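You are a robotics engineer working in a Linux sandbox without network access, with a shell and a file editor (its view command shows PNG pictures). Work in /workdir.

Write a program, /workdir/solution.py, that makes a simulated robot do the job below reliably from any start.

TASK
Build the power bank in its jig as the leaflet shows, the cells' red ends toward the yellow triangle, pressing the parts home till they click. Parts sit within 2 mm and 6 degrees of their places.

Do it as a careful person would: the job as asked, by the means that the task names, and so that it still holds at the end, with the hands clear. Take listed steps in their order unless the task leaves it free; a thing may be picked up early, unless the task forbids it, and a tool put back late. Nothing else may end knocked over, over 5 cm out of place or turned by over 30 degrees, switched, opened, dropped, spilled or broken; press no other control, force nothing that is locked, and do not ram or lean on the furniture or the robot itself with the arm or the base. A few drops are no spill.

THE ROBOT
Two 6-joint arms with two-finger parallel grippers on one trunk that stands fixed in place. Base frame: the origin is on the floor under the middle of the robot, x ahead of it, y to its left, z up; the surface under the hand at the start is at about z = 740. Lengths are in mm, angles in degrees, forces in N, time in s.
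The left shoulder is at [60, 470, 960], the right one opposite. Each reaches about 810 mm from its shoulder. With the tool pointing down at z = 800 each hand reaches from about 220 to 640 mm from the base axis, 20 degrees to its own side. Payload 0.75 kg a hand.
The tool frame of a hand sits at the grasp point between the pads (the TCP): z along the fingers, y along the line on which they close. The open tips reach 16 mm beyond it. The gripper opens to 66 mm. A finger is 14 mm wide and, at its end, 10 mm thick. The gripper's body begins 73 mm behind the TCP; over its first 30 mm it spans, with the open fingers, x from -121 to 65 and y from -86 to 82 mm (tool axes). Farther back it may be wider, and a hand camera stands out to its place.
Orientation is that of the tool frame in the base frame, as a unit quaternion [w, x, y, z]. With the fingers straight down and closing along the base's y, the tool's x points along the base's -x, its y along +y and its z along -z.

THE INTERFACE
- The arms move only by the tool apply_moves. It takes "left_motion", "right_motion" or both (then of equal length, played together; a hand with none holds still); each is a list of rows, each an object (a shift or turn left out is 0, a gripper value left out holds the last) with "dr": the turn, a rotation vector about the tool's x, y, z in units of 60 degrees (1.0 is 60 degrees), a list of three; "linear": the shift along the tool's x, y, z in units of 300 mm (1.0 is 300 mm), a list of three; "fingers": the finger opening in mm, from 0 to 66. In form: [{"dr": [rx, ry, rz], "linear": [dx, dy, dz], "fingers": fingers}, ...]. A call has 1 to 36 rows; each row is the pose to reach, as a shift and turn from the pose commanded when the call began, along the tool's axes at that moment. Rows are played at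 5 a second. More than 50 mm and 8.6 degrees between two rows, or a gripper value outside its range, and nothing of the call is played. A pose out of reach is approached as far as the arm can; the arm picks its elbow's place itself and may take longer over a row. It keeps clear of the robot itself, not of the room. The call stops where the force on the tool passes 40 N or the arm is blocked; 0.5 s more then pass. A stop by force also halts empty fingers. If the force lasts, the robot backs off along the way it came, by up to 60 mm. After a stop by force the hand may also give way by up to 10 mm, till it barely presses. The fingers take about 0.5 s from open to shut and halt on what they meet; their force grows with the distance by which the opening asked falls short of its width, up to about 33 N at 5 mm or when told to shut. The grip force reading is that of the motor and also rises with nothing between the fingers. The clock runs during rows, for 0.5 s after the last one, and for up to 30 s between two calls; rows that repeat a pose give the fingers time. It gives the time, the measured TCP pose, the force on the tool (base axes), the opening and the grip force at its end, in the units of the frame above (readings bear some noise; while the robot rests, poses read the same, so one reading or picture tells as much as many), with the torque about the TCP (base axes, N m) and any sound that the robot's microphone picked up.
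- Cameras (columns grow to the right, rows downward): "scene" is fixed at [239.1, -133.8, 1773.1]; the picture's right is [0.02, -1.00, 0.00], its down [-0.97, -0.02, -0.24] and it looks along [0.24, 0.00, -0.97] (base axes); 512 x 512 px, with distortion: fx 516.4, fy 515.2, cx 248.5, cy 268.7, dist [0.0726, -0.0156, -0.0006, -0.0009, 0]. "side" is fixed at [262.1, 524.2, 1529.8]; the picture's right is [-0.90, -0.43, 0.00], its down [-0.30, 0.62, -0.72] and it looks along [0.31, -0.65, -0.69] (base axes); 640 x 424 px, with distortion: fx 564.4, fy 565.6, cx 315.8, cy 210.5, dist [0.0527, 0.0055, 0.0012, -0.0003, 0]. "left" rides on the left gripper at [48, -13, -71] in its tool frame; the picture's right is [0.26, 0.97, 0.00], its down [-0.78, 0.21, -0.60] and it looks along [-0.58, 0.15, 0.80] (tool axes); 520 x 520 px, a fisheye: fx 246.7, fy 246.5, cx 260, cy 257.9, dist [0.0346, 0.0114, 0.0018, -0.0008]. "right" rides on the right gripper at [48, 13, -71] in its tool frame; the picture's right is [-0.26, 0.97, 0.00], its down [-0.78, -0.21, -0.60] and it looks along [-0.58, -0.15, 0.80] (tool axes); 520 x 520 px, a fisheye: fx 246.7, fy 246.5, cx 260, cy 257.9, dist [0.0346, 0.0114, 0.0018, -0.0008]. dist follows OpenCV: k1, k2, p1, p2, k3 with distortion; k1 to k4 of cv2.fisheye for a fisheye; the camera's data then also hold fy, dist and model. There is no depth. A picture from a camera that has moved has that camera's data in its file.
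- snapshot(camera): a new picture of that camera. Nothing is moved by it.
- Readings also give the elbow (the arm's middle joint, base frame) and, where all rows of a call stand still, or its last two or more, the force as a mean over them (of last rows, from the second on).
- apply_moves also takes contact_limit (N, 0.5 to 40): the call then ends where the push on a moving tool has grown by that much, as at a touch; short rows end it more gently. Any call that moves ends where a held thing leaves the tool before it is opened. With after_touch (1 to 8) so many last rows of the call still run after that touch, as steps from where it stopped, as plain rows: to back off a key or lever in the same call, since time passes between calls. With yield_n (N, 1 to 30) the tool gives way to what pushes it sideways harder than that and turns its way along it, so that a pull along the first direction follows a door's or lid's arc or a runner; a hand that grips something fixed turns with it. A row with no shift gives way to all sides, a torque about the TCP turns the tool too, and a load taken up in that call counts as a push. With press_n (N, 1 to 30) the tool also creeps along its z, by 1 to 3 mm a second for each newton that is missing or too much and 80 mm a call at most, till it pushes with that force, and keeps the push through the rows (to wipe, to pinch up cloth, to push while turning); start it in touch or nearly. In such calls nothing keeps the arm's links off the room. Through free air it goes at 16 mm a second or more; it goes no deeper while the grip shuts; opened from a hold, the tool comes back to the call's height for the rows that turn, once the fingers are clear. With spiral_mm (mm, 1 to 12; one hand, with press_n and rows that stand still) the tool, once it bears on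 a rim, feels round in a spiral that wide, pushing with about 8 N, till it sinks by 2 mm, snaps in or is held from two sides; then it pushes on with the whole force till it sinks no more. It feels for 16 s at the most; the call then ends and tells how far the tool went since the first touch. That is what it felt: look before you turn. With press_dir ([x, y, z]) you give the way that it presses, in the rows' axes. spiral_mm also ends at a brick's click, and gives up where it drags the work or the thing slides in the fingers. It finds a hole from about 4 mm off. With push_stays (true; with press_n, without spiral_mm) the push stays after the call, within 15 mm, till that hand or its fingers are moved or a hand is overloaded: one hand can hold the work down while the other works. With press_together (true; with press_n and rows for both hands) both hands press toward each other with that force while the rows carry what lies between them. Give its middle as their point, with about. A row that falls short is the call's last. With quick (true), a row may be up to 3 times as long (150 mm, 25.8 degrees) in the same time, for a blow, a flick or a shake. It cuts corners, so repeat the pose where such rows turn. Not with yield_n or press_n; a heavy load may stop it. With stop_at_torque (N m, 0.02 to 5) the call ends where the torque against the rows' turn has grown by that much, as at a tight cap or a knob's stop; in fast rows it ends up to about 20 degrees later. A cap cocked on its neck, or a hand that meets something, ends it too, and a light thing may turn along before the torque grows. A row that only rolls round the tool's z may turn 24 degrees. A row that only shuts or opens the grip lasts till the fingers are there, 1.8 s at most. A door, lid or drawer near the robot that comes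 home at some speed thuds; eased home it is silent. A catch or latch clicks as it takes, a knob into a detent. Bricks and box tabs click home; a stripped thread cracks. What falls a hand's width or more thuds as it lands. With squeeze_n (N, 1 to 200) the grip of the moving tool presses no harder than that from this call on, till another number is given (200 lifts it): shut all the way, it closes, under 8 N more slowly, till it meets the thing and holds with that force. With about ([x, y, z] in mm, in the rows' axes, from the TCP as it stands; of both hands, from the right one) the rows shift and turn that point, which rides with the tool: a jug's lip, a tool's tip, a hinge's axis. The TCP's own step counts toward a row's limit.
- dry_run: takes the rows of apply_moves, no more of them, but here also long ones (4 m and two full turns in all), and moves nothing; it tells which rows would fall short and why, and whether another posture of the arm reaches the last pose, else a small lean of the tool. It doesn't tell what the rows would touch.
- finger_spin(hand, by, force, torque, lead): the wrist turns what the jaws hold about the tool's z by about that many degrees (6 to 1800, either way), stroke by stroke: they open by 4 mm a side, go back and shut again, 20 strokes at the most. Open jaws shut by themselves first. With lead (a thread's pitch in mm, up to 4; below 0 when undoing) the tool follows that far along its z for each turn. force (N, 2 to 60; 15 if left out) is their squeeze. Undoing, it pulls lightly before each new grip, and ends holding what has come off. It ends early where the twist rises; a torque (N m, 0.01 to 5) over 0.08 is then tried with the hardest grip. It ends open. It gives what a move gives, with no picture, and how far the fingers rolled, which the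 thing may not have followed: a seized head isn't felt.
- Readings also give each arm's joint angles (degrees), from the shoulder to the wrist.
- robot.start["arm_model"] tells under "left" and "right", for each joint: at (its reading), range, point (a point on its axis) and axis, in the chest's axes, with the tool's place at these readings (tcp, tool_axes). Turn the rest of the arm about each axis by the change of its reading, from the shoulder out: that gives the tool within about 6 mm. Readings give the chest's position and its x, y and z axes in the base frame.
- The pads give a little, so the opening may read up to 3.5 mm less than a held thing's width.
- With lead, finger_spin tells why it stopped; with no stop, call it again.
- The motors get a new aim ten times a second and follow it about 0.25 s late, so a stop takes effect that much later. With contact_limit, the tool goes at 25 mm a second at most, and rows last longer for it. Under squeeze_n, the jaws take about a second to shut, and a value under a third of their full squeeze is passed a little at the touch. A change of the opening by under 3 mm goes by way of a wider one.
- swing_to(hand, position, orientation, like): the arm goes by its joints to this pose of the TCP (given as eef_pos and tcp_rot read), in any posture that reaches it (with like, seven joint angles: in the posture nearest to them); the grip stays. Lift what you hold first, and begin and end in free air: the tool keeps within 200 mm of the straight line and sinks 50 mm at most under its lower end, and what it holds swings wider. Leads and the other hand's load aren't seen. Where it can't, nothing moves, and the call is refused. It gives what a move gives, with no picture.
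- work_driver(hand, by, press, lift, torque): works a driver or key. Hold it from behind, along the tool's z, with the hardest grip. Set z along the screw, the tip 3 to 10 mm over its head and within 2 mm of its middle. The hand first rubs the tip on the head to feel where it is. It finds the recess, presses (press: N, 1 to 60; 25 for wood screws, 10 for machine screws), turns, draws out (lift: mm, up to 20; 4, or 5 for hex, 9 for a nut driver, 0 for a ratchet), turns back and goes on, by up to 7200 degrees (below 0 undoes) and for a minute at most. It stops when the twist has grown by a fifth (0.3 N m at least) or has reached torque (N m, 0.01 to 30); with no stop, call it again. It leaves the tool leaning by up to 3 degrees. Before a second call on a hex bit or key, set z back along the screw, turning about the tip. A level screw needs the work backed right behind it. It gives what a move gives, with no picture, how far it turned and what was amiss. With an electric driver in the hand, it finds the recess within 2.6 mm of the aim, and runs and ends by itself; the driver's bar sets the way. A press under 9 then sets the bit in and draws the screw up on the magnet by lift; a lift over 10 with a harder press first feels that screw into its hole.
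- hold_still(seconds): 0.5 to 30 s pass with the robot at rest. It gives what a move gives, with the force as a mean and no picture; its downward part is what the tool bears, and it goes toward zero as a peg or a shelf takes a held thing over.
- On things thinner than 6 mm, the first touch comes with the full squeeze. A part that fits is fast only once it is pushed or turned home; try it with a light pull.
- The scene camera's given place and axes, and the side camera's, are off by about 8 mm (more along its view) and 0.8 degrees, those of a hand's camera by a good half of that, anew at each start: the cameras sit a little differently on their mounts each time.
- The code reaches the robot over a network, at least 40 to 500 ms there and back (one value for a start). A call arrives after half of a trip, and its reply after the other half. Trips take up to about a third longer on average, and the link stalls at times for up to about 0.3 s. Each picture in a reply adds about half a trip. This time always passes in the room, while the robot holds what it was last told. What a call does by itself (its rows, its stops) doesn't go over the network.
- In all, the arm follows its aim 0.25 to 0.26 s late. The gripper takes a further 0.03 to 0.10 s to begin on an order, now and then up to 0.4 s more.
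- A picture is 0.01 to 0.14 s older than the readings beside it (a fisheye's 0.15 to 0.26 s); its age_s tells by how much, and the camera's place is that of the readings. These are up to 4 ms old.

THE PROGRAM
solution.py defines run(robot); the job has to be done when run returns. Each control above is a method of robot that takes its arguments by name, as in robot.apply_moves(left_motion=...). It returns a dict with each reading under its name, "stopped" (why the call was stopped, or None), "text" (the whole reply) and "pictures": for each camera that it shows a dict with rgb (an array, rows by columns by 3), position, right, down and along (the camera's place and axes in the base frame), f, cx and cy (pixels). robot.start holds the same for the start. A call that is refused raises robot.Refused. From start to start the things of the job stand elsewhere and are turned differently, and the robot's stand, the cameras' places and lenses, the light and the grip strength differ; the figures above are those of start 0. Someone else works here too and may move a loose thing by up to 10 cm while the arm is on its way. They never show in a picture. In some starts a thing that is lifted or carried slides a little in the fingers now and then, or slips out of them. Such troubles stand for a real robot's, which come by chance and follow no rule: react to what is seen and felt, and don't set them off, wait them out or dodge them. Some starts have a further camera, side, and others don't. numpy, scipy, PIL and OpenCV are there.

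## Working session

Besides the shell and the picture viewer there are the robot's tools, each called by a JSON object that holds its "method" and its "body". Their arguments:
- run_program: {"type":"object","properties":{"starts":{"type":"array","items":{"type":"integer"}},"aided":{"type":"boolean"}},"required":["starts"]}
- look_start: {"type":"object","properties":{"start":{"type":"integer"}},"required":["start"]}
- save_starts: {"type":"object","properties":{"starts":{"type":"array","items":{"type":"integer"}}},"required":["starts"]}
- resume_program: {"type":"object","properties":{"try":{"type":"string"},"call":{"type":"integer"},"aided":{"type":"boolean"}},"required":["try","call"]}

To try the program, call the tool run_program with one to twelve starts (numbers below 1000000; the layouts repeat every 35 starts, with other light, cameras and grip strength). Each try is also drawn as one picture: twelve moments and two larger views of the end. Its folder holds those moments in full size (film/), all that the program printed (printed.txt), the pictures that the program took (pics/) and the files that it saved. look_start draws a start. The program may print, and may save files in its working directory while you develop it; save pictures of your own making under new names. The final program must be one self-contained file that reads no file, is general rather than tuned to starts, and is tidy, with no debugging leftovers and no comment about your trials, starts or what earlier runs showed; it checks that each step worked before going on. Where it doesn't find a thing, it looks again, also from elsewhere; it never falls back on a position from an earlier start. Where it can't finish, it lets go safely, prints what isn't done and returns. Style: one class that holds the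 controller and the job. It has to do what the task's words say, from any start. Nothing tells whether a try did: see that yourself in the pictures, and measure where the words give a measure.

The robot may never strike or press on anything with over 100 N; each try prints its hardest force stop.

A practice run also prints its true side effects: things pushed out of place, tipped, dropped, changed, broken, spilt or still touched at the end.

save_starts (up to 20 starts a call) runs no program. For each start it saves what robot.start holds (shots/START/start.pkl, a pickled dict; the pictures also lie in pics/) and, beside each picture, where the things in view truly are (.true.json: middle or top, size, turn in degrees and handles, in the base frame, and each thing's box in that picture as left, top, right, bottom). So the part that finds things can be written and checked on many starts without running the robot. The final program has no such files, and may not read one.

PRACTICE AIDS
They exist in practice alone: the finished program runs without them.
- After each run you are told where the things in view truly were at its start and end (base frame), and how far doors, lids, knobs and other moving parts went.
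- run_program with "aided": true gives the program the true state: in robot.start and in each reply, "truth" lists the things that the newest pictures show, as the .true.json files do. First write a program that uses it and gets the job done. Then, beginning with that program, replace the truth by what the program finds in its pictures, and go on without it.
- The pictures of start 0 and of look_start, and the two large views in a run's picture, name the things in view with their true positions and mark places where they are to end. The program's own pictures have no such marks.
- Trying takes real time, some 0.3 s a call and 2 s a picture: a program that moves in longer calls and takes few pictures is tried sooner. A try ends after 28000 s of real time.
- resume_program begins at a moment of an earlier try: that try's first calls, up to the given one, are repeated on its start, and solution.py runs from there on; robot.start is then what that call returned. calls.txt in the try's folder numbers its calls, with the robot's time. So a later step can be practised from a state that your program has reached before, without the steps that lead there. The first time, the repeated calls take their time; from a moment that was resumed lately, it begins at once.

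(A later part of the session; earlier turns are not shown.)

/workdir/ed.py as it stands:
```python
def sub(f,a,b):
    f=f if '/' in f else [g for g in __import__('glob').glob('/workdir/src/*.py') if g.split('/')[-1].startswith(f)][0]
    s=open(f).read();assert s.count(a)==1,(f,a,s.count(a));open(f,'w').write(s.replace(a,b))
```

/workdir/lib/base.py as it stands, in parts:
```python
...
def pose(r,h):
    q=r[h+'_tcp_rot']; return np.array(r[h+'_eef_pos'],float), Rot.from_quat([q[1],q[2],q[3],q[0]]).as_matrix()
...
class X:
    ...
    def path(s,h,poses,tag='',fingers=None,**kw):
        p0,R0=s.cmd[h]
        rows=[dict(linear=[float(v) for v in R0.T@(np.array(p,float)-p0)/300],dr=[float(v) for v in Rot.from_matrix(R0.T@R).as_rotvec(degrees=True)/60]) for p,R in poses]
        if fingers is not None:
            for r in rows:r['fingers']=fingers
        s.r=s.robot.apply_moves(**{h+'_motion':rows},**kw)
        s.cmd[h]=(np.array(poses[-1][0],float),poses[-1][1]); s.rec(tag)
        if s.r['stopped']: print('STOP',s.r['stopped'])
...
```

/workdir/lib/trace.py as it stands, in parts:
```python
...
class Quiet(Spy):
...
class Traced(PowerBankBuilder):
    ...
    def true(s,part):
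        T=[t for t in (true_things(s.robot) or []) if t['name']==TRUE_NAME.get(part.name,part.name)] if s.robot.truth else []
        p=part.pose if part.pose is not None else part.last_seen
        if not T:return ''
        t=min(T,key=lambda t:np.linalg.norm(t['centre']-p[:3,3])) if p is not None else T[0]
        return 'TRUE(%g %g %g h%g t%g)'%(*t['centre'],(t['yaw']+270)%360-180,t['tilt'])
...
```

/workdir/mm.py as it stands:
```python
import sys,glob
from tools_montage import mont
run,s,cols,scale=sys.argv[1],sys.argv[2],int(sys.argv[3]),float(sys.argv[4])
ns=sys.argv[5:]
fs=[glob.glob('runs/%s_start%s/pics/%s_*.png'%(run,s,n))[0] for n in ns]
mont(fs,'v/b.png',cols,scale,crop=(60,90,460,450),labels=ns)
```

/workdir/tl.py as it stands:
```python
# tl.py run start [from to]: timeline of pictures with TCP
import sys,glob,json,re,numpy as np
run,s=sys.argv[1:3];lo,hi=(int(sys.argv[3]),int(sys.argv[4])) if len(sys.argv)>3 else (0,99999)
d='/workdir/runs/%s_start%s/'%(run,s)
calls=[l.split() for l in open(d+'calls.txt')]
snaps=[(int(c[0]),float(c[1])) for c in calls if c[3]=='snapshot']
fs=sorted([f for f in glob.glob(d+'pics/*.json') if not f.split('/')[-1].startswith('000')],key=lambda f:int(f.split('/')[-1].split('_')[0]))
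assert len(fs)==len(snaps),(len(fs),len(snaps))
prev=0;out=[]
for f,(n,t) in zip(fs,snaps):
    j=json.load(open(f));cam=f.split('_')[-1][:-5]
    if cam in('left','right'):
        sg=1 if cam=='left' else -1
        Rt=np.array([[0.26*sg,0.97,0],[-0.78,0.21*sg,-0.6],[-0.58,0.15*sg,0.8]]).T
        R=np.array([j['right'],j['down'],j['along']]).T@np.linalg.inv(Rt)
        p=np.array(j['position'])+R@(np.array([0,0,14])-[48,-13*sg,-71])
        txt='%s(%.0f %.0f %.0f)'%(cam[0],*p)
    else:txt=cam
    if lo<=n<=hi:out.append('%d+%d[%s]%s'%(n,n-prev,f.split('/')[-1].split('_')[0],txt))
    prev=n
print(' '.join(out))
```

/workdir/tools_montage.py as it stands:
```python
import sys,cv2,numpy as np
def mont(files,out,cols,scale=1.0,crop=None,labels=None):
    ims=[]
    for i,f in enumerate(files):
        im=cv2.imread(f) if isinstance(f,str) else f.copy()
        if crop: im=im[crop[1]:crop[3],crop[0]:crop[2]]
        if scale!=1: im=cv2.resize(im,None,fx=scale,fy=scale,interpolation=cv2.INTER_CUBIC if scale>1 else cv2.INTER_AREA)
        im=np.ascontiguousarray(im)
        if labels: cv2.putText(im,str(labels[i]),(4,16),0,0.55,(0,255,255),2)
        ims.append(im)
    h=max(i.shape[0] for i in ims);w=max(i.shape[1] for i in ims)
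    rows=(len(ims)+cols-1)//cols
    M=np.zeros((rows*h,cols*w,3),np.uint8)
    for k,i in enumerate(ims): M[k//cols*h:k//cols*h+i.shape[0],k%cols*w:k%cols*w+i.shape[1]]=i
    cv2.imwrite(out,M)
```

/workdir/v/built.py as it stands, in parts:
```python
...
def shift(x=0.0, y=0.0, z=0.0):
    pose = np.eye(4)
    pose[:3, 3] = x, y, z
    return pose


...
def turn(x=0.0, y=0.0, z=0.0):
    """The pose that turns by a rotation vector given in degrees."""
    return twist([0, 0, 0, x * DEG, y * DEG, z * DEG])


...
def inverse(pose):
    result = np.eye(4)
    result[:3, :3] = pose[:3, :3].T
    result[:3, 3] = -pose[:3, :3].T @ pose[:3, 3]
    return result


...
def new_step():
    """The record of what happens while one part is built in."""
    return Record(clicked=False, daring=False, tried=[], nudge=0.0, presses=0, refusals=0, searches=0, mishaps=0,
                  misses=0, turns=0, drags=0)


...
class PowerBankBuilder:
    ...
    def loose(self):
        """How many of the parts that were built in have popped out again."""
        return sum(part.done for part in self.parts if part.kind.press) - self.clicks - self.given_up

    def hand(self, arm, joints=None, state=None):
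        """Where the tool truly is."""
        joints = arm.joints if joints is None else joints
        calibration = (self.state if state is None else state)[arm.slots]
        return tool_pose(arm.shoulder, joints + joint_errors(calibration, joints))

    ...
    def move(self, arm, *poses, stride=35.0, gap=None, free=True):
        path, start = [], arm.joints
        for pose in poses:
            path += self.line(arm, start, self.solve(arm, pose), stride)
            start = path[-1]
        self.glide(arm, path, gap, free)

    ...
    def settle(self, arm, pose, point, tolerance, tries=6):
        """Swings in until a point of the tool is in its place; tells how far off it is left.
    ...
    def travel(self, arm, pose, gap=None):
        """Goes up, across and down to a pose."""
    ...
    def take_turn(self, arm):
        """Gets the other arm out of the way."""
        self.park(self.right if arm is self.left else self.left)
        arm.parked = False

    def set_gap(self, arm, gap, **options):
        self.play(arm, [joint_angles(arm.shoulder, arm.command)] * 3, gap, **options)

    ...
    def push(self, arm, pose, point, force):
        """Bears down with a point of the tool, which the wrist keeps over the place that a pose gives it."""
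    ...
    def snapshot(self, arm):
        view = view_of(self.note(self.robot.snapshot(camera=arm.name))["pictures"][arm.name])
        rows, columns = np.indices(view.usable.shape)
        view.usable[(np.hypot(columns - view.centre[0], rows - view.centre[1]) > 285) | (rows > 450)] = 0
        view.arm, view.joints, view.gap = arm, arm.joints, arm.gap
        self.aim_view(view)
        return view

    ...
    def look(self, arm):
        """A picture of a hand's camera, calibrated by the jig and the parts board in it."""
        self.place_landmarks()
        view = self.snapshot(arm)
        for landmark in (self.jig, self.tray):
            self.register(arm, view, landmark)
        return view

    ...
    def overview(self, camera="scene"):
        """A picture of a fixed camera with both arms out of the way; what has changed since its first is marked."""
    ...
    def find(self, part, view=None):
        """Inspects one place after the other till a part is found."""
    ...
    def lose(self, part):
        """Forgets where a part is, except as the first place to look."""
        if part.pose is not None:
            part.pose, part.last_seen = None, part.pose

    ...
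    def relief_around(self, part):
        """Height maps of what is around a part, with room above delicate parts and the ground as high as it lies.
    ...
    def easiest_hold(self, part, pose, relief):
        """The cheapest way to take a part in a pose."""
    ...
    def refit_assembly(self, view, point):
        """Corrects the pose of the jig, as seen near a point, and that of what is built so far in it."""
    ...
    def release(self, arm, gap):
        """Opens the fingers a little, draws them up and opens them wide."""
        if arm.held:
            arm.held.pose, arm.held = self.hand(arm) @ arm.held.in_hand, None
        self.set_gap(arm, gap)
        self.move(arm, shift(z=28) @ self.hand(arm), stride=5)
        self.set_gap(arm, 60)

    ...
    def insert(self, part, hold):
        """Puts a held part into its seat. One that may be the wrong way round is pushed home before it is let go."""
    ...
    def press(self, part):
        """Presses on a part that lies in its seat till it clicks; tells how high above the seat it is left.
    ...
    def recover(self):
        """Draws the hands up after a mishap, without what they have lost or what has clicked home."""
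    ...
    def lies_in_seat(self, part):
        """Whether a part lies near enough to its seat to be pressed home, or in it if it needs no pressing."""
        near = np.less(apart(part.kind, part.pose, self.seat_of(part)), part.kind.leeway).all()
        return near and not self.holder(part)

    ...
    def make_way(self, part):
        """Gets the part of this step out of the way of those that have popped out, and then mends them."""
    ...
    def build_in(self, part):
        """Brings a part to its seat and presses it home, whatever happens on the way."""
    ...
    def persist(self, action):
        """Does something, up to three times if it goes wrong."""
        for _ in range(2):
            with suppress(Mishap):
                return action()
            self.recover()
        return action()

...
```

```bash
cd /workdir; ./py tl.py 042 87 894 1700 | tr ' ' '_' | sed 's/)_/) /g' | cut -c1-2500; ./py mm.py 042 87 4 1.0 813 817 821 838 842 884 891 899
```

```text
894+2[958]r(416_-2_797) 901+7[965]r(413_-5_792) 903+2[967]r(412_-1_797) 905+2[969]r(412_-2_790) 909+4[973]r(415_-2_780) 913+4[977]r(415_-3_805) 926+13[991]r(421_-17_810) 929+3[994]r(406_10_814) 947+18[1012]l(399_10_804) 950+3[1015]l(431_8_808) 963+13[1028]l(408_-4_805) 966+3[1031]l(422_24_807) 968+2[1034]l(396_7_813) 970+2[1036]l(397_6_789) 976+6[1042]l(395_9_786) 978+2[1044]l(396_9_790) 980+2[1046]l(397_8_786) 984+4[1050]l(397_7_776) 988+4[1054]l(395_7_799) 1005+17[1071]r(407_-15_811) 1008+3[1074]r(425_4_812) 1021+13[1087]r(398_-2_811) 1024+3[1090]r(428_-3_810) 1042+18[1109]l(408_21_802) 1045+3[1112]l(428_3_810) 1050+5[1117]r(391_-4_814) 1052+2[1119]r(394_-1_795) 1057+5[1124]r(393_-5_791) 1059+2[1126]r(393_-5_792) 1061+2[1128]r(392_-4_786) 1065+4[1132]r(395_-3_781) 1069+4[1136]r(394_-4_802) 1083+14[1150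]r(412_11_813) 1086+3[1153]r(406_-16_811) 1103+17[1171]l(427_19_803) 1106+3[1174]l(403_-1_808) 1119+13[1187]l(412_-3_801) 1122+3[1190]l(409_18_807) 1127+5[1195]r(346_-3_819) 1129+2[1197]r(348_-0_798) 1133+4[1201]r(348_-3_798) 1135+2[1203]r(348_-3_794) 1137+2[1205]r(349_-4_793) 1139+2[1207]r(349_-4_788) 1143+4[1211]r(350_-3_784) 1147+4[1215]r(349_-4_808) 1163+16[1232]l(404_14_811) 1166+3[1235]l(432_7_810) 1182+16[1251]r(425_-13_809) 1185+3[1254]r(400_4_811) 1198+13[1267]r(399_-9_807) 1201+3[1270]r(428_-2_811) 1206+5[1275]l(349_9_814) 1208+2[1277]l(352_4_794) 1212+4[1281]l(350_8_794) 1214+2[1283]l(349_9_794) 1216+2[1285]l(349_9_793) 1218+2[1287]l(348_9_784) 1222+4[1291]l(353_10_780) 1226+4[1295]l(352_10_803) 1240+14[1310]l(424_23_807) 1243+3[1313]l(408_-5_809) 1258+15[1328]l(417_22_809) 1261+3[1331]l(413_-4_808) 1277+16[1347]r(421_-18_810) 1280+3[1350]r(404_9_810) 1282+2[1352]r(347_-4_815) 1284+2[1354]r(348_-2_801) 1290+6[1360]r(345_-4_797) 1292+2[1362]r(345_-5_795) 1294+2[1364]r(345_-5_795) 1296+2[1366]r(344_-5_788) 1300+4[1371]r(348_-5_784) 1304+4[1375]r(348_-6_807) 1319+15[1390]r(415_-17_812) 1322+3[1393]r(412_11_815) 1339+17[1410]l(398_12_805) 1342+3[1413]l(426_1_807) 1356+14[1427]l(429_15_809) 1359+3[1430]l(402_0_808) 1361+2[1432]l(348_7_812) 1363+2[1434]l(350_6_797) 1367+4[1438]l(347_10_794) 1369+2[1440]l(346_10_793) 1371+2[1443]l(347_11_792) 1373+2[1445]l(347_11_784) 1377+4[1449]l(351_12_780) 1381+4[1453]l(349_13_803) 1398+17[1470]r(399_-12_808) 1401+3[1473]r(426_6_814)
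```

View /workdir/v/b.png

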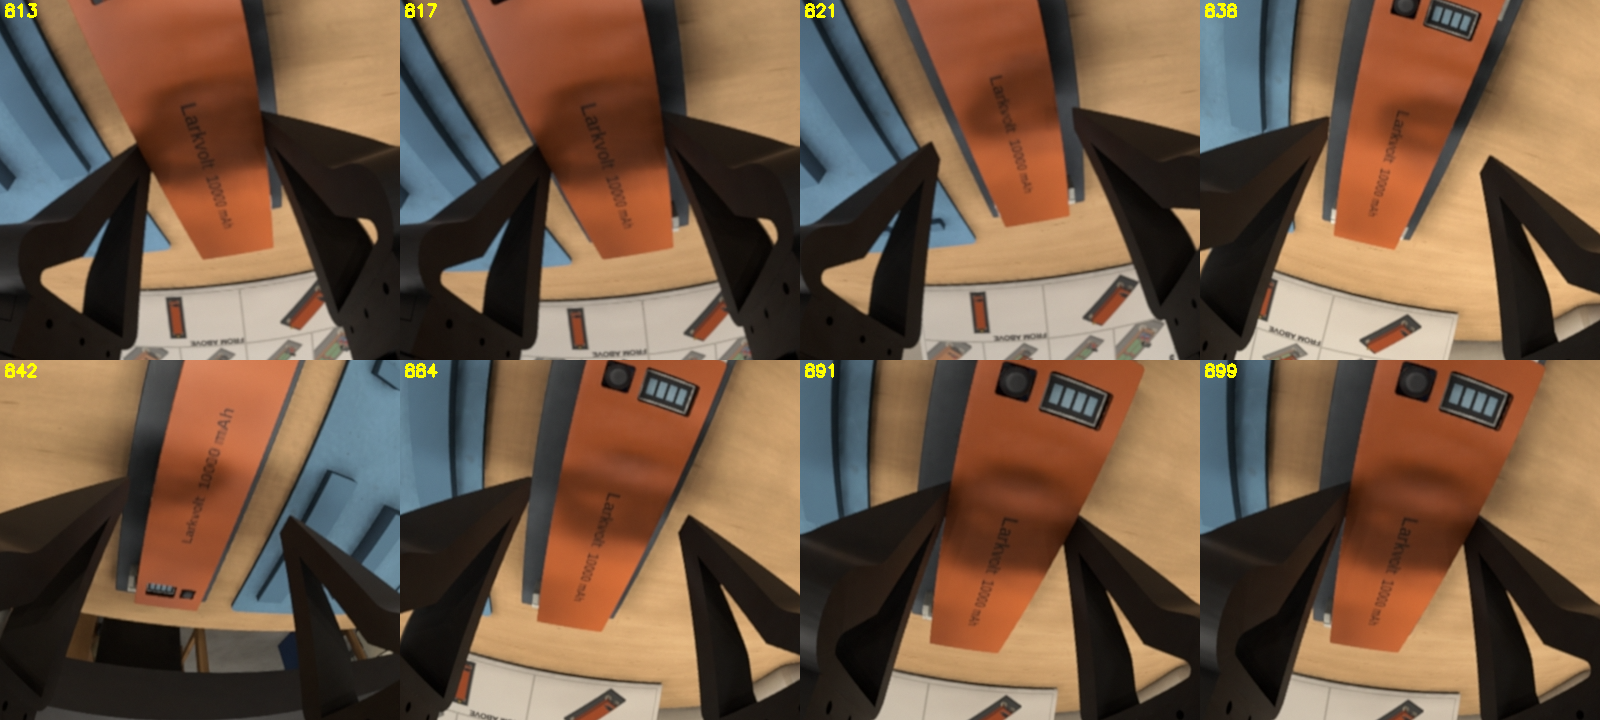

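```bash
cd /workdir; cp -r src src_old9; cat runs/042_start90/pics/836_right.json; echo; ./py tl.py 042 90 0 110; sed -n 135,202p src/g_search.py; grep -n "def camera_mount" -A12 src/e_arms.py; grep -n "def view_of" -A16 src/d_vision.py; grep -n "def read_pose" -A6 src/*.py; cat lib/dev.py | head -30
```

```text
{"position": [429.3, -29.5, 865.1], "right": [0.6615, 0.7432, 0.1003], "down": [0.5441, -0.5676, 0.6179], "along": [0.5161, -0.3541, -0.7799], "f": 246.7, "cx": 260.0, "cy": 257.9, "fy": 246.5, "dist": [0.0346, 0.0114, 0.0018, -0.0008], "model": "fisheye", "age_s": 0.191}
7+7[009]scene 10+3[013]l(372 191 895) 12+2[016]l(314 210 817) 14+2[018]l(373 228 806) 18+4[024]l(290 150 854) 21+3[028]l(411 209 806) 23+2[030]l(324 209 793) 28+5[037]r(343 -54 918) 30+2[040]r(285 -116 826) 33+3[044]r(465 -132 829) 37+4[050]r(284 47 859) 40+3[054]r(441 -73 817) 42+2[056]r(265 -133 808) 45+3[060]scene 46+1[061]scene 49+3[065]l(311 95 788) 52+3[069]l(344 92 793) 54+2[072]l(343 15 788) 57+3[076]l(312 14 788) 61+4[081]r(340 -210 780) 64+3[085]r(339 -182 782) 66+2[088]r(256 -202 778) 69+3[091]r(290 -199 779) 72+3[095]r(310 -99 780) 75+3[098]r(309 -71 779) 81+6[106]l(318 -70 782) 84+3[109]l(301 -95 783) 88+4[114]scene 91+3[117]l(537 148 782) 94+3[121]l(567 152 781) 98+4[126]r(445 -201 778) 101+3[129]r(444 -168 782) 106+5[135]l(464 94 785) 109+3[139]l(496 95 785)
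def candidates(plan, sort, count):
    """The likeliest places of a kind of part in a plan view, each turned along its longest side."""
    grain = np.linalg.norm(plan.grid[1, 0] - plan.grid[0, 0])
    bare = cv2.erode(plan.ground.astype(np.float32), np.ones((3, 3)))
    signs = evidence(plan, sort.colour) * plan.novelty * (0.5 + 0.5 * bare)
    length, width = np.sort(sort.model.high[:2] - sort.model.low[:2])[::-1] / grain
    reach = int(length / 2 + 9 / grain)
    x, y = np.indices((2 * reach + 1,) * 2) - reach
    scores = []
    for yaw in np.arange(0, 180, 10) * DEG:
        along, across = np.abs(x * np.cos(yaw) + y * np.sin(yaw)), np.abs(y * np.cos(yaw) - x * np.sin(yaw))
        beyond = np.maximum(along - length / 2, across - width / 2) * grain
        inside, around = beyond < 0, (beyond > 2) & (beyond < 8)
        scores.append(cv2.filter2D(signs, -1, inside / inside.sum() - around / around.sum()))
    yaws = 10 * np.argmax(scores, 0) - 90 * (sort.model.high[1] > sort.model.high[0])
    scores, found = np.max(scores, 0), []
    for _ in range(count):
        cell = np.unravel_index(scores.argmax(), scores.shape)
        if scores[cell] > 0.06:
            found.append(Record(pose=shift(*plan.grid[cell]) @ turn(z=yaws[cell]), score=scores[cell]))
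        scores[np.linalg.norm(plan.grid - plan.grid[cell], axis=-1) < max(length * grain * 0.6, 14)] = 0
    return found


def red_end_first(views, pose):
    """A cell's pose without any roll, turned end for end if the pictures show the red end behind."""
    redness = 0.0
    for view in views:
        toward = (view.pose[:3, 3] - pose[:3, 3]) @ pose[:3, :3] * (0, 1, 1)
        ends = apply(pose, np.array([[(side * x, 0, 0) for x in range(26, 32)] for side in (1, -1)]) + 9 * unit(toward))
        pixels = project(view, ends)
        if sample(unhidden(view), pixels, cv2.INTER_NEAREST).all():
            red, green, _ = np.moveaxis(sample(view.rgb, pixels) + 1.0, -1, 0)
            redness += np.median(np.log(red / green), 1) @ (1, -1)
    pose = pose @ turn(x=-np.arctan2(pose[2, 1], pose[2, 2]) / DEG)
    return pose @ turn(z=180) if redness < -0.5 else pose


def placings(plan, sort, margin):
    """The poses on a plan view's level in which a kind of part best explains its colours.

    They are sought up to margin cells from the middle of the view.
    """
    seen, ground, own = (np.float32(colours) @ OPPONENT.T for colours in (plan.seen, plan.expected, sort.colour))
    unexplained = np.minimum(((seen - ground) ** 2).sum(-1), ((own - ground) ** 2).sum(-1))
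    visible = plan.visible.astype(np.float32)
    layers = np.dstack([seen, unexplained - (seen ** 2).sum(-1)]).astype(np.float32) * visible[..., None]
    patch, middle, found = plan.grid[margin:-margin, margin:-margin], plan.grid.mean((0, 1)), []
    for stance in sort.stances:
        scores, poses = [], []
        for yaw in range(0, 360, 10):
            pose = standing(sort.model, shift(*middle) @ turn(z=yaw) @ stance, middle[2])
            colours, owners = rendered([body(sort.model, pose)], plan.origin, patch)
            tones = colours @ OPPONENT.T
            match = (cv2.matchTemplate(layers, np.dstack([2 * tones, owners >= 0]).astype(np.float32), cv2.TM_CCORR)
                     - cv2.matchTemplate(visible, (tones ** 2).sum(-1), cv2.TM_CCORR))
            cell = np.unravel_index(match.argmax(), match.shape)
            scores.append(match[cell])
            poses.append(shift(*(plan.grid[cell] - patch[0, 0])) @ pose)
        before, after = np.roll(scores, 1), np.roll(scores, -1)
        peaks = np.flatnonzero((scores >= before) & (scores >= after))
        for index in sorted(peaks, key=lambda peak: -scores[peak])[:2]:
            yaw = 5 * (after - before)[index] / max(2 * scores[index] - (before + after)[index], 1e-6)
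            found.append((scores[index], spun(poses[index], yaw)))
    best = max(score for score, _ in found)
    return [pose for score, pose in found if score >= best - 0.6 * abs(best)]


54:def camera_mount(side, calibration):
55-    """The pose of a hand's camera in the tool frame; side is 1 on the left and -1 on the right."""
56-    axes = np.array([[0.2558 * side, 0.9667, 0], [-0.776, 0.2049 * side, -0.5965], [-0.5765, 0.1532 * side, 0.8026]])
57-    place = np.array([48, -13 * side, -71]) + calibration[9:12]
58-    return camera_pose(dict(right=axes[0], down=axes[1], along=axes[2], position=place)) @ turn(*calibration[12:15])
59-
60-
61-def read_pose(reply, name):
62-    w, *axis = unit(np.array(reply[name + "_tcp_rot"], float))
63-    return twist([*reply[name + "_eef_pos"], *(unit(np.array(axis)) * 2 * np.arctan2(np.linalg.norm(axis), w))])
64-
65-
66-def quaternion(pose):
14:def view_of(picture):
15-    """A picture with its lens and the pose of its camera."""
16-    rgb = np.ascontiguousarray(picture["rgb"][..., :3])
17-    return Record(rgb=rgb, tones=rgb.astype(np.float32) @ OPPONENT.T, pose=camera_pose(picture),
18-                  fisheye=picture.get("model") == "fisheye",
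19-                  dist=np.r_[picture.get("dist", []), np.zeros(5)][:5],
20-                  focal=np.array([picture["f"], picture.get("fy", picture["f"])], float),
21-                  centre=np.array([picture["cx"], picture["cy"]], float),
22-                  usable=np.ones(rgb.shape[:2], np.uint8), novelty=np.ones(rgb.shape[:2], np.float32), fingers=[])
23-
24-
25-def project(view, points):
26-    """The pixels of points in the base frame."""
27-    local = (points - view.pose[:3, 3]) @ view.pose[:3, :3]
28-    k = view.dist
29-    if view.fisheye:
30-        radius = np.hypot(local[..., 0], local[..., 1]) + 1e-9
src/e_arms.py:61:def read_pose(reply, name):
src/e_arms.py-62-    w, *axis = unit(np.array(reply[name + "_tcp_rot"], float))
src/e_arms.py-63-    return twist([*reply[name + "_eef_pos"], *(unit(np.array(axis)) * 2 * np.arctan2(np.linalg.norm(axis), w))])
src/e_arms.py-64-
src/e_arms.py-65-
src/e_arms.py-66-def quaternion(pose):
src/e_arms.py-67-    rotation = untwist(pose)[3:]
# development harness: builds the namespace from src/, logs calls and views
import glob,pickle,time,sys,os
SRC=''.join(open(f).read() for f in sorted(glob.glob('/workdir/src/*.py')))
exec(compile(SRC,'/workdir/v/built.py','exec'));open('/workdir/v/built.py','w').write(SRC)
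np.set_printoptions(precision=2,suppress=True,linewidth=200)
def six(T):return untwist(T)*[1,1,1,1/DEG,1/DEG,1/DEG]
def draw(view,bodies,others=(),c=None,span=None,n=560,gamma=.65,dots=True):
    e=outline(view,list(bodies),list(others),1.5);px=project(view,e.points)
    if c is None and len(px): x0,y0=np.maximum(px.min(0)-12,0).astype(int);s=int(np.ptp(px,axis=0).max()+24)
    elif c is None: x0=y0=0;s=520
    else: s=span;x0,y0=(project(view,np.array(c,float))-s/2).astype(int)
    k=n/s;im=cv2.warpAffine(np.ascontiguousarray(view.rgb[...,::-1]),np.array([[k,0,-x0*k],[0,k,-y0*k]],float),(n,n),flags=cv2.INTER_CUBIC)
    im=(255*(im/255.)**gamma).astype(np.uint8)
    for p in px if dots else []:
        u,v=np.round((p-[x0,y0])*k).astype(int)
        if 0<=u<n-1 and 0<=v<n-1:im[v:v+2,u:u+2]=(0,255,0)
    return im
class Spy:
    def __init__(s,robot):s.r=robot;s.start=robot.start;s.Refused=robot.Refused;s.n=0;s.keys=set();s.last=robot.start;s.truth=robot.start.get('truth')
    def __getattr__(s,k):
        f=getattr(s.r,k)
        def g(**kw):
            r=f(**kw);s.n+=1;s.last=r
            if r.get('truth') is not None:s.truth=r['truth']
            extra=[l for l in r.get('text','').split('\n') if l and not l.startswith(('clock','left','right','chest'))]
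            new=set(r)-s.keys;s.keys|=new
            
            if extra and k!='snapshot':print('  [%d %s]'%(s.n,k),' | '.join(extra)[:400])
            return r
        return g
```

```bash
cd /workdir; ./py - <<'EOF'
from ed import sub
sub('f_','''("charge board", -69.2, 0, 10.2), ("indicator", -69.2, 6.85, 14.1),
         ("button", -69.2, -12, 16.8), ("torch panel", 84.7, 0, 11.3),''','''("charge board", -69.2, 0, 10.2), ("button", -69.2, -12, 16.8),
         ("indicator", -69.2, 6.85, 14.1), ("torch panel", 84.7, 0, 11.3),''')
sub('h_','''        A part clicks home with a snap and comes out again with a pop. The upper shell is let go
        above its catch, so a snap while it is held is that of a part under it.
''','''        A part clicks home with a snap and comes out again with a pop. While the upper shell is held,
        a snap is its own only if no part under it is loose.
''')
sub('h_','''self.step.clicked |= "snap" in heard and not covering''','''self.step.clicked |= "snap" in heard and not (covering and self.loose >= 0)''')
sub('l_','''    def needs_mending(self):
        """Whether a part has popped out, once the indicator is there to press the charge board by."""
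        return self.loose > 0 and any(part.done and part.model is INDICATOR for part in self.parts)
''','''    def needs_mending(self, part):
        """Whether a part has popped out; a loose indicator in its seat is pressed first, and the board with it."""
        return self.loose > 0 and not (part.model is INDICATOR and self.lies_in_seat(part))
''')
sub('l_','''        if self.needs_mending():
            self.make_way(part)''','''        if self.needs_mending(part):
            self.make_way(part)''')
sub('l_','''                if self.needs_mending():
                    self.mend()
''','''                self.mend()
''')
sub('k_','''        self.given_up += max(self.loose, 0)
''','''        self.given_up = max(self.given_up + self.loose, 0)
''')
EOF
cat > sol_pop2.py <<'EOF'
import sys,os; sys.path.insert(0,'/workdir')
from lib.trace import *
Quiet.cap=1150
class X(Traced):
    keep=False
    def picture(s,*a):return ''
    def state_txt(s):return [s.true(p) for p in s.parts[5:8]]
    def wrench(s,part,turns):
        hold=s.easiest_hold(part,part.pose,s.relief_around(part))
        arm,touch,grip=hold.arm,hold.grip.touch,inverse(part.pose)@hold.pose@hold.grip.pose
        s.take_turn(arm);s.travel(arm,shift(z=14)@part.pose@grip,hold.gap)
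        s.refit_assembly(s.look(arm),part.pose[:3,3])
        s.settle(arm,shift(z=-1)@part.pose@grip,touch,0.6)
        s.set_gap(arm,0,squeeze_n=30);tool=s.hand(arm);n=s.clicks
        foot=part.pose@shift(z=-7.5)
        for t in turns:
            if s.clicks<n:break
            s.move(arm,foot@turn(*t)@inverse(foot)@tool,stride=0.8,free=False)
            s.log(' WRENCHED',t,six(inverse(tool)@s.hand(arm)),arm.gap,s.clicks-n,s.state_txt(),s.true(s.parts[0]))
            s.move(arm,tool,stride=0.8,free=False)
        s.release(arm,hold.gap);s.snapshot(arm);s.log(' LET GO',s.clicks-n,s.state_txt(),s.true(s.parts[0]))
    def load_button(s,y,force):
        b=s.parts[6];k=b.kind;keep=k.press,k.force;k.press,k.force=(0,y,7.5),force;s.step=new_step();n=s.clicks
        def bear(arm,pose,point,most):
            for f in np.arange(6,most+0.1,3):
                if s.clicks==n:s.push(arm,pose,point,f)
        s.bear_down=bear;s.log('LOAD',y)
        s.press(b);del s.bear_down;k.press,k.force=keep
        return s.clicks<n
    def mend(s):s.log('NO MEND',s.loose)
    def needs_mending(s,part):return False
    def do(s,tag,f,*a):
        if s.loose>0:
            s.step=new_step()
            try:f(*a)
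            except Mishap:s.recover()
            s.log('REMEDY',tag,'loose',s.loose,s.state_txt())
    def pop(s):
        for y in (0,-1.5):
            if s.loose>0 or s.load_button(y,21):break
        s.log('POPPED',s.loose)
    def run(s):
        s.persist(s.prepare);view=s.overview();P=s.parts
        for i in (0,5,6,7):s.lose(P[i]);s.find(P[i],view)
        for i in (0,5,6):s.build_in(P[i]);P[i].done=True
        if int(os.getcwd().split('start')[-1]) not in (13,30):
            s.pop()
            s.do('press board',s.press,P[5]);s.do('lift',s.lift_a_little,P[6]);s.do('press board',s.press,P[5]);s.do('press button',s.press,P[6])
        if s.loose<=0:
            s.build_in(P[7]);P[7].done=True
            s.pop()
        s.do('wrench',s.wrench,P[6],[(0,0,15),(0,0,-25),(-10,0,0),(0,10,0)])
        s.do('press button',s.press,P[6]);s.do('press button',s.press,P[6])
        s.do('lift button',s.lift_a_little,P[6])
        if P[7].done:s.do('lift indicator',s.lift_a_little,P[7])
        s.do('press button',s.press,P[6]);s.do('press button',s.press,P[6])
def run(robot): go(robot,X)
EOF
cp sol_pop2.py solution.py; ./py -c "
from lib.trace import *
print([s[0] for s in STEPS])"
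```

```text
['lower shell', 'cell', 'cell', 'cell', 'cell', 'charge board', 'button', 'indicator', 'torch panel', 'port panel', 'upper shell', 'window']
```

{"method": "run_program", "body": {"starts": [8,32,14,17,30,13,22], "aided": true}}

```text
start 8: the program ran to its end; ended at 1151 s after 416 calls; force stops 0; side effects: pb key is still touched; picture: runs/044_start8/film.png
truly, at the start (base frame, mm): lower shell middle [328.0, 93.0, 760.0], turned -90.0 degrees; upper shell middle [328.0, 13.0, 759.0], turned -90.0 degrees; lithium cell middle [602.0, -175.0, 749.0], turned -15.0 degrees; lithium cell middle [412.0, -220.0, 749.0], turned 116.0 degrees; lithium cell middle [307.0, -152.0, 754.0], turned -83.0 degrees; lithium cell middle [479.0, -179.0, 752.0], turned -23.0 degrees; charge board middle [480.0, 93.0, 755.0], turned -90.0 degrees; charge indicator middle [480.0, 35.0, 758.0], turned -90.0 degrees; power button middle [518.0, 51.0, 752.0], turned -104.0 degrees; indicator window middle [480.0, -55.0, 755.0], turned -90.0 degrees; port panel middle [560.0, -187.0, 749.0], turned 110.0 degrees; torch panel middle [251.0, -47.0, 754.0], turned 24.0 degrees; power bank jig middle [365.0, 200.0, 753.0], turned -90.0 degrees; power bank parts board middle [380.0, -15.0, 751.0], turned -90.0 degrees; replacement screen middle [305.0, -283.0, 754.0], turned -90.0 degrees; pressure plate middle [465.0, -283.0, 757.0], turned -90.0 degrees
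truly, at the end (base frame, mm): lower shell middle [365.0, 200.0, 767.0], turned -90.0 degrees; upper shell middle [328.0, 13.0, 759.0], turned -90.0 degrees; lithium cell middle [602.0, -175.0, 749.0], turned -15.0 degrees; lithium cell middle [412.0, -220.0, 749.0], turned 116.0 degrees; lithium cell middle [307.0, -152.0, 754.0], turned -83.0 degrees; lithium cell middle [479.0, -179.0, 752.0], turned -24.0 degrees; charge board middle [296.0, 201.0, 771.0], turned -90.0 degrees; charge indicator middle [296.0, 208.0, 774.0], turned -90.0 degrees; power button middle [296.0, 189.0, 777.0], turned 163.0 degrees; indicator window middle [480.0, -55.0, 755.0], turned -90.0 degrees; port panel middle [560.0, -187.0, 749.0], turned 110.0 degrees; torch panel middle [251.0, -47.0, 754.0], turned 24.0 degrees; power bank jig middle [365.0, 200.0, 753.0], turned -90.0 degrees; clamp bar middle [301.0, -692.0, 758.0], turned -90.0 degrees; bed pad middle [305.0, -467.0, 755.0], turned -90.0 degrees; clamp bar middle [301.0, -748.0, 758.0], turned -90.0 degrees
CRASH ^^^^^^^^^^^^^^^
  File "/workdir/v/built.py", line 1150, in play
    reply = self.note(self.robot.apply_moves(**{arm.name + "_motion": rows}, **options))
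                      ~~~~~~~~~~~~~~~~~~~~~~^^^^^^^^^^^^^^^^^^^^^^^^^^^^^^^^^^^^^^^^^^^
  File "/workdir/lib/trace.py", line 15, in g
    if s.clock>s.cap:raise TimeoutError('cap')
                     ^^^^^^^^^^^^^^^^^^^^^^^^^
TimeoutError: cap

start 32: the program ran to its end; ended at 607 s after 243 calls; force stops 0; side effects: none; picture: runs/044_start32/film.png
truly, at the start (base frame, mm): lower shell middle [328.0, 93.0, 760.0], turned -90.0 degrees; upper shell middle [328.0, 13.0, 759.0], turned -90.0 degrees; lithium cell middle [601.0, -185.0, 749.0], turned 158.0 degrees; lithium cell middle [447.0, -162.0, 753.0], turned -14.0 degrees; lithium cell middle [481.0, -87.0, 754.0], turned -89.0 degrees; lithium cell middle [443.0, -46.0, 754.0], turned -172.0 degrees; charge board middle [480.0, 93.0, 755.0], turned -90.0 degrees; charge indicator middle [480.0, 35.0, 758.0], turned -90.0 degrees; power button middle [305.0, -69.0, 752.0], turned -169.0 degrees; indicator window middle [480.0, -55.0, 755.0], turned -90.0 degrees; port panel middle [543.0, 24.0, 752.0], turned 157.0 degrees; torch panel middle [541.0, -163.0, 749.0], turned -4.0 degrees; power bank jig middle [365.0, 200.0, 753.0], turned -90.0 degrees; power bank parts board middle [380.0, -15.0, 751.0], turned -90.0 degrees; pressure plate middle [465.0, -283.0, 757.0], turned -90.0 degrees; replacement screen middle [305.0, -283.0, 754.0], turned -90.0 degrees
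truly, at the end (base frame, mm): lower shell middle [365.0, 200.0, 767.0], turned -90.0 degrees; upper shell middle [328.0, 13.0, 759.0], turned -90.0 degrees; lithium cell middle [601.0, -185.0, 749.0], turned 158.0 degrees; lithium cell middle [447.0, -162.0, 753.0], turned -14.0 degrees; lithium cell middle [481.0, -87.0, 754.0], turned -89.0 degrees; lithium cell middle [443.0, -46.0, 754.0], turned -172.0 degrees; charge board middle [295.0, 200.0, 771.0], turned -90.0 degrees; charge indicator middle [295.0, 207.0, 775.0], turned -90.0 degrees; power button middle [295.0, 188.0, 777.0], turned 155.0 degrees; indicator window middle [480.0, -55.0, 755.0], turned -90.0 degrees; port panel middle [543.0, 24.0, 752.0], turned 157.0 degrees; torch panel middle [541.0, -163.0, 749.0], turned -4.0 degrees; power bank jig middle [365.0, 200.0, 753.0], turned -90.0 degrees; clamp bar middle [301.0, -692.0, 758.0], turned -90.0 degrees; bed pad middle [305.0, -467.0, 755.0], turned -90.0 degrees; clamp bar middle [301.0, -748.0, 758.0], turned -90.0 degrees

start 14: the program ran to its end; ended at 782 s after 274 calls; force stops 0; side effects: none; picture: runs/044_start14/film.png
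truly, at the start (base frame, mm): lower shell middle [328.0, 93.0, 760.0], turned -90.0 degrees; upper shell middle [328.0, 13.0, 759.0], turned -90.0 degrees; lithium cell middle [274.0, -61.0, 754.0], turned -90.0 degrees; lithium cell middle [613.0, -158.0, 749.0], turned 18.0 degrees; lithium cell middle [516.0, 10.0, 754.0], turned -1.0 degrees; lithium cell middle [403.0, -161.0, 753.0], turned -15.0 degrees; charge board middle [480.0, 93.0, 755.0], turned -90.0 degrees; charge indicator middle [480.0, 35.0, 758.0], turned -90.0 degrees; power button middle [580.0, 18.0, 747.0], turned -176.0 degrees; indicator window middle [480.0, -55.0, 755.0], turned -90.0 degrees; port panel middle [549.0, -140.0, 752.0], turned -19.0 degrees; torch panel middle [287.0, -167.0, 752.0], turned 64.0 degrees; pressure plate middle [465.0, -283.0, 757.0], turned -90.0 degrees; replacement screen middle [305.0, -283.0, 754.0], turned -90.0 degrees; power bank parts board middle [380.0, -15.0, 751.0], turned -90.0 degrees; power bank jig middle [365.0, 200.0, 753.0], turned -90.0 degrees
truly, at the end (base frame, mm): lower shell middle [365.0, 200.0, 767.0], turned -90.0 degrees; upper shell middle [328.0, 13.0, 759.0], turned -90.0 degrees; lithium cell middle [274.0, -61.0, 754.0], turned -90.0 degrees; lithium cell middle [613.0, -158.0, 749.0], turned 18.0 degrees; lithium cell middle [516.0, 10.0, 754.0], turned -1.0 degrees; lithium cell middle [403.0, -161.0, 753.0], turned -15.0 degrees; charge board middle [295.0, 200.0, 771.0], turned -90.0 degrees; charge indicator middle [295.0, 207.0, 775.0], turned -89.0 degrees; power button middle [295.0, 188.0, 777.0], turned 49.0 degrees; indicator window middle [480.0, -55.0, 755.0], turned -90.0 degrees; port panel middle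 [549.0, -140.0, 752.0], turned -19.0 degrees; torch panel middle [287.0, -166.0, 752.0], turned 63.0 degrees; power bank jig middle [365.0, 200.0, 753.0], turned -90.0 degrees; clamp bar middle [301.0, -692.0, 758.0], turned -90.0 degrees; bed pad middle [305.0, -467.0, 755.0], turned -90.0 degrees; clamp bar middle [301.0, -748.0, 758.0], turned -90.0 degrees

start 17: the program ran to its end; ended at 866 s after 304 calls; force stops 0; side effects: none; picture: runs/044_start17/film.png
truly, at the start (base frame, mm): lower shell middle [378.0, -107.0, 760.0], turned -90.0 degrees; upper shell middle [378.0, -187.0, 759.0], turned -90.0 degrees; lithium cell middle [356.0, -254.0, 754.0], turned 169.0 degrees; lithium cell middle [320.0, -225.0, 754.0], turned -102.0 degrees; lithium cell middle [646.0, -396.0, 749.0], turned -128.0 degrees; lithium cell middle [422.0, -321.0, 754.0], turned -90.0 degrees; charge board middle [530.0, -107.0, 755.0], turned -90.0 degrees; charge indicator middle [530.0, -165.0, 758.0], turned -90.0 degrees; power button middle [529.0, -406.0, 747.0], turned -167.0 degrees; indicator window middle [530.0, -255.0, 755.0], turned -90.0 degrees; port panel middle [361.0, -411.0, 749.0], turned -165.0 degrees; torch panel middle [451.0, -369.0, 752.0], turned 107.0 degrees; power bank jig middle [415.0, 0.0, 753.0], turned -90.0 degrees; pressure plate middle [515.0, -483.0, 757.0], turned -90.0 degrees; replacement screen middle [355.0, -483.0, 754.0], turned -90.0 degrees; phone board middle [435.0, -575.0, 746.0], turned -90.0 degrees
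truly, at the end (base frame, mm): lower shell middle [415.0, 0.0, 767.0], turned -90.0 degrees; upper shell middle [378.0, -187.0, 759.0], turned -90.0 degrees; lithium cell middle [356.0, -254.0, 754.0], turned 169.0 degrees; lithium cell middle [320.0, -225.0, 754.0], turned -102.0 degrees; lithium cell middle [646.0, -396.0, 749.0], turned -128.0 degrees; lithium cell middle [422.0, -321.0, 754.0], turned -90.0 degrees; charge board middle [345.0, 0.0, 770.0], turned -90.0 degrees; charge indicator middle [345.0, 7.0, 774.0], turned -90.0 degrees; power button middle [345.0, -12.0, 777.0], turned 99.0 degrees; indicator window middle [530.0, -255.0, 755.0], turned -90.0 degrees; port panel middle [361.0, -411.0, 749.0], turned -165.0 degrees; torch panel middle [451.0, -369.0, 752.0], turned 107.0 degrees; power bank jig middle [415.0, 0.0, 753.0], turned -90.0 degrees; purple phone middle [355.0, -575.0, 757.0], turned -90.0 degrees; bed pad middle [355.0, -667.0, 755.0], turned -90.0 degrees; replacement screen middle [355.0, -483.0, 754.0], turned -90.0 degrees

start 30: the program ran to its end; ended at 780 s after 302 calls; force stops 0; side effects: none; picture: runs/044_start30/film.png
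truly, at the start (base frame, mm): lower shell middle [328.0, -57.0, 760.0], turned -90.0 degrees; upper shell middle [328.0, -137.0, 759.0], turned -90.0 degrees; lithium cell middle [311.0, -228.0, 754.0], turned 11.0 degrees; lithium cell middle [275.0, -304.0, 754.0], turned 105.0 degrees; lithium cell middle [522.0, -168.0, 754.0], turned 159.0 degrees; lithium cell middle [372.0, -271.0, 754.0], turned -90.0 degrees; charge board middle [480.0, -57.0, 755.0], turned -90.0 degrees; charge indicator middle [480.0, -115.0, 758.0], turned -90.0 degrees; power button middle [359.0, -336.0, 747.0], turned -150.0 degrees; indicator window middle [480.0, -205.0, 755.0], turned -90.0 degrees; port panel middle [711.0, -212.0, 749.0], turned -146.0 degrees; torch panel middle [552.0, -354.0, 749.0], turned 63.0 degrees; pressure plate middle [465.0, -433.0, 757.0], turned -90.0 degrees; replacement screen middle [305.0, -433.0, 754.0], turned -90.0 degrees; phone board middle [385.0, -525.0, 746.0], turned -90.0 degrees; foam pad middle [465.0, -525.0, 755.0], turned -90.0 degrees
truly, at the end (base frame, mm): lower shell middle [365.0, 50.0, 767.0], turned -90.0 degrees; upper shell middle [328.0, -137.0, 759.0], turned -90.0 degrees; lithium cell middle [312.0, -228.0, 754.0], turned 11.0 degrees; lithium cell middle [275.0, -304.0, 754.0], turned 105.0 degrees; lithium cell middle [522.0, -168.0, 754.0], turned 159.0 degrees; lithium cell middle [372.0, -271.0, 754.0], turned -90.0 degrees; charge board middle [295.0, 51.0, 770.0], turned -90.0 degrees; charge indicator middle [295.0, 58.0, 774.0], turned -90.0 degrees; power button middle [295.0, 39.0, 777.0], turned -140.0 degrees; indicator window middle [480.0, -205.0, 755.0], turned -90.0 degrees; port panel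 middle [711.0, -212.0, 749.0], turned -146.0 degrees; torch panel middle [552.0, -354.0, 749.0], turned 63.0 degrees; power bank jig middle [365.0, 50.0, 753.0], turned -90.0 degrees; bed pad middle [305.0, -617.0, 755.0], turned -90.0 degrees; purple phone middle [305.0, -525.0, 757.0], turned -90.0 degrees; end stop middle [430.0, -619.0, 760.0], turned -90.0 degrees

start 13: the program ran to its end; ended at 777 s after 282 calls; force stops 0; side effects: none; picture: runs/044_start13/film.png
truly, at the start (base frame, mm): lower shell middle [328.0, -57.0, 760.0], turned -90.0 degrees; upper shell middle [328.0, -137.0, 759.0], turned -90.0 degrees; lithium cell middle [340.0, -343.0, 749.0], turned 61.0 degrees; lithium cell middle [598.0, -137.0, 749.0], turned -137.0 degrees; lithium cell middle [417.0, -212.0, 754.0], turned 142.0 degrees; lithium cell middle [501.0, -341.0, 749.0], turned -100.0 degrees; charge board middle [480.0, -57.0, 755.0], turned -90.0 degrees; charge indicator middle [480.0, -115.0, 758.0], turned -90.0 degrees; power button middle [551.0, 25.0, 747.0], turned 156.0 degrees; indicator window middle [480.0, -205.0, 755.0], turned -90.0 degrees; port panel middle [519.0, -100.0, 754.0], turned 93.0 degrees; torch panel middle [695.0, -322.0, 749.0], turned -74.0 degrees; power bank jig middle [365.0, 50.0, 753.0], turned -90.0 degrees; pressure plate middle [465.0, -433.0, 757.0], turned -90.0 degrees; power bank parts board middle [380.0, -165.0, 751.0], turned -90.0 degrees; replacement screen middle [305.0, -433.0, 754.0], turned -90.0 degrees
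truly, at the end (base frame, mm): lower shell middle [365.0, 50.0, 767.0], turned -90.0 degrees; upper shell middle [328.0, -137.0, 759.0], turned -90.0 degrees; lithium cell middle [340.0, -343.0, 749.0], turned 61.0 degrees; lithium cell middle [598.0, -137.0, 749.0], turned -137.0 degrees; lithium cell middle [417.0, -212.0, 754.0], turned 142.0 degrees; lithium cell middle [501.0, -341.0, 749.0], turned -100.0 degrees; charge board middle [295.0, 51.0, 770.0], turned -90.0 degrees; charge indicator middle [480.0, -115.0, 758.0], turned -90.0 degrees; power button middle [295.0, 39.0, 777.0], turned 71.0 degrees; indicator window middle [480.0, -205.0, 755.0], turned -90.0 degrees; port panel middle [519.0, -100.0, 754.0], turned 93.0 degrees; torch panel middle [695.0, -322.0, 749.0], turned -74.0 degrees; power bank jig middle [365.0, 50.0, 753.0], turned -90.0 degrees; bed pad middle [305.0, -617.0, 755.0], turned -90.0 degrees; purple phone middle [305.0, -525.0, 757.0], turned -90.0 degrees; end stop middle [430.0, -619.0, 760.0], turned -90.0 degrees

start 22: the program ran to its end; ended at 1154 s after 388 calls; force stops 0; side effects: none; picture: runs/044_start22/film.png
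truly, at the start (base frame, mm): lower shell middle [328.0, 93.0, 760.0], turned -90.0 degrees; upper shell middle [328.0, 13.0, 759.0], turned -90.0 degrees; lithium cell middle [557.0, -179.0, 749.0], turned -97.0 degrees; lithium cell middle [394.0, -190.0, 749.0], turned -152.0 degrees; lithium cell middle [325.0, -140.0, 754.0], turned 44.0 degrees; lithium cell middle [652.0, -110.0, 749.0], turned 98.0 degrees; charge board middle [480.0, 93.0, 755.0], turned -90.0 degrees; charge indicator middle [480.0, 35.0, 758.0], turned -90.0 degrees; power button middle [291.0, -198.0, 747.0], turned -69.0 degrees; indicator window middle [480.0, -55.0, 755.0], turned -90.0 degrees; port panel middle [441.0, 30.0, 754.0], turned 88.0 degrees; torch panel middle [547.0, 72.0, 752.0], turned 0.0 degrees; power bank parts board middle [380.0, -15.0, 751.0], turned -90.0 degrees; power bank jig middle [365.0, 200.0, 753.0], turned -90.0 degrees; replacement screen middle [305.0, -283.0, 754.0], turned -90.0 degrees; pressure plate middle [465.0, -283.0, 757.0], turned -90.0 degrees
truly, at the end (base frame, mm): lower shell middle [365.0, 200.0, 767.0], turned -90.0 degrees; upper shell middle [328.0, 13.0, 759.0], turned -90.0 degrees; lithium cell middle [557.0, -179.0, 749.0], turned -97.0 degrees; lithium cell middle [394.0, -190.0, 749.0], turned -152.0 degrees; lithium cell middle [325.0, -140.0, 754.0], turned 44.0 degrees; lithium cell middle [652.0, -110.0, 749.0], turned 98.0 degrees; charge board middle [296.0, 200.0, 771.0], turned -90.0 degrees; charge indicator middle [480.0, 35.0, 758.0], turned -90.0 degrees; power button middle [444.0, -18.0, 750.0], turned 180.0 degrees; indicator window middle [480.0, -55.0, 755.0], turned -90.0 degrees; port panel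 middle [441.0, 30.0, 754.0], turned 88.0 degrees; torch panel middle [548.0, 72.0, 752.0], turned 0.0 degrees; phone board middle [385.0, -375.0, 746.0], turned -90.0 degrees; replacement screen middle [305.0, -283.0, 754.0], turned -90.0 degrees; purple phone middle [305.0, -375.0, 757.0], turned -90.0 degrees; pressure plate middle [465.0, -283.0, 757.0], turned -90.0 degrees
CRASH ^^^^^^^^^^^^^^^
  File "/workdir/v/built.py", line 1150, in play
    reply = self.note(self.robot.apply_moves(**{arm.name + "_motion": rows}, **options))
                      ~~~~~~~~~~~~~~~~~~~~~~^^^^^^^^^^^^^^^^^^^^^^^^^^^^^^^^^^^^^^^^^^^
  File "/workdir/lib/trace.py", line 15, in g
    if s.clock>s.cap:raise TimeoutError('cap')
                     ^^^^^^^^^^^^^^^^^^^^^^^^^
TimeoutError: cap
```

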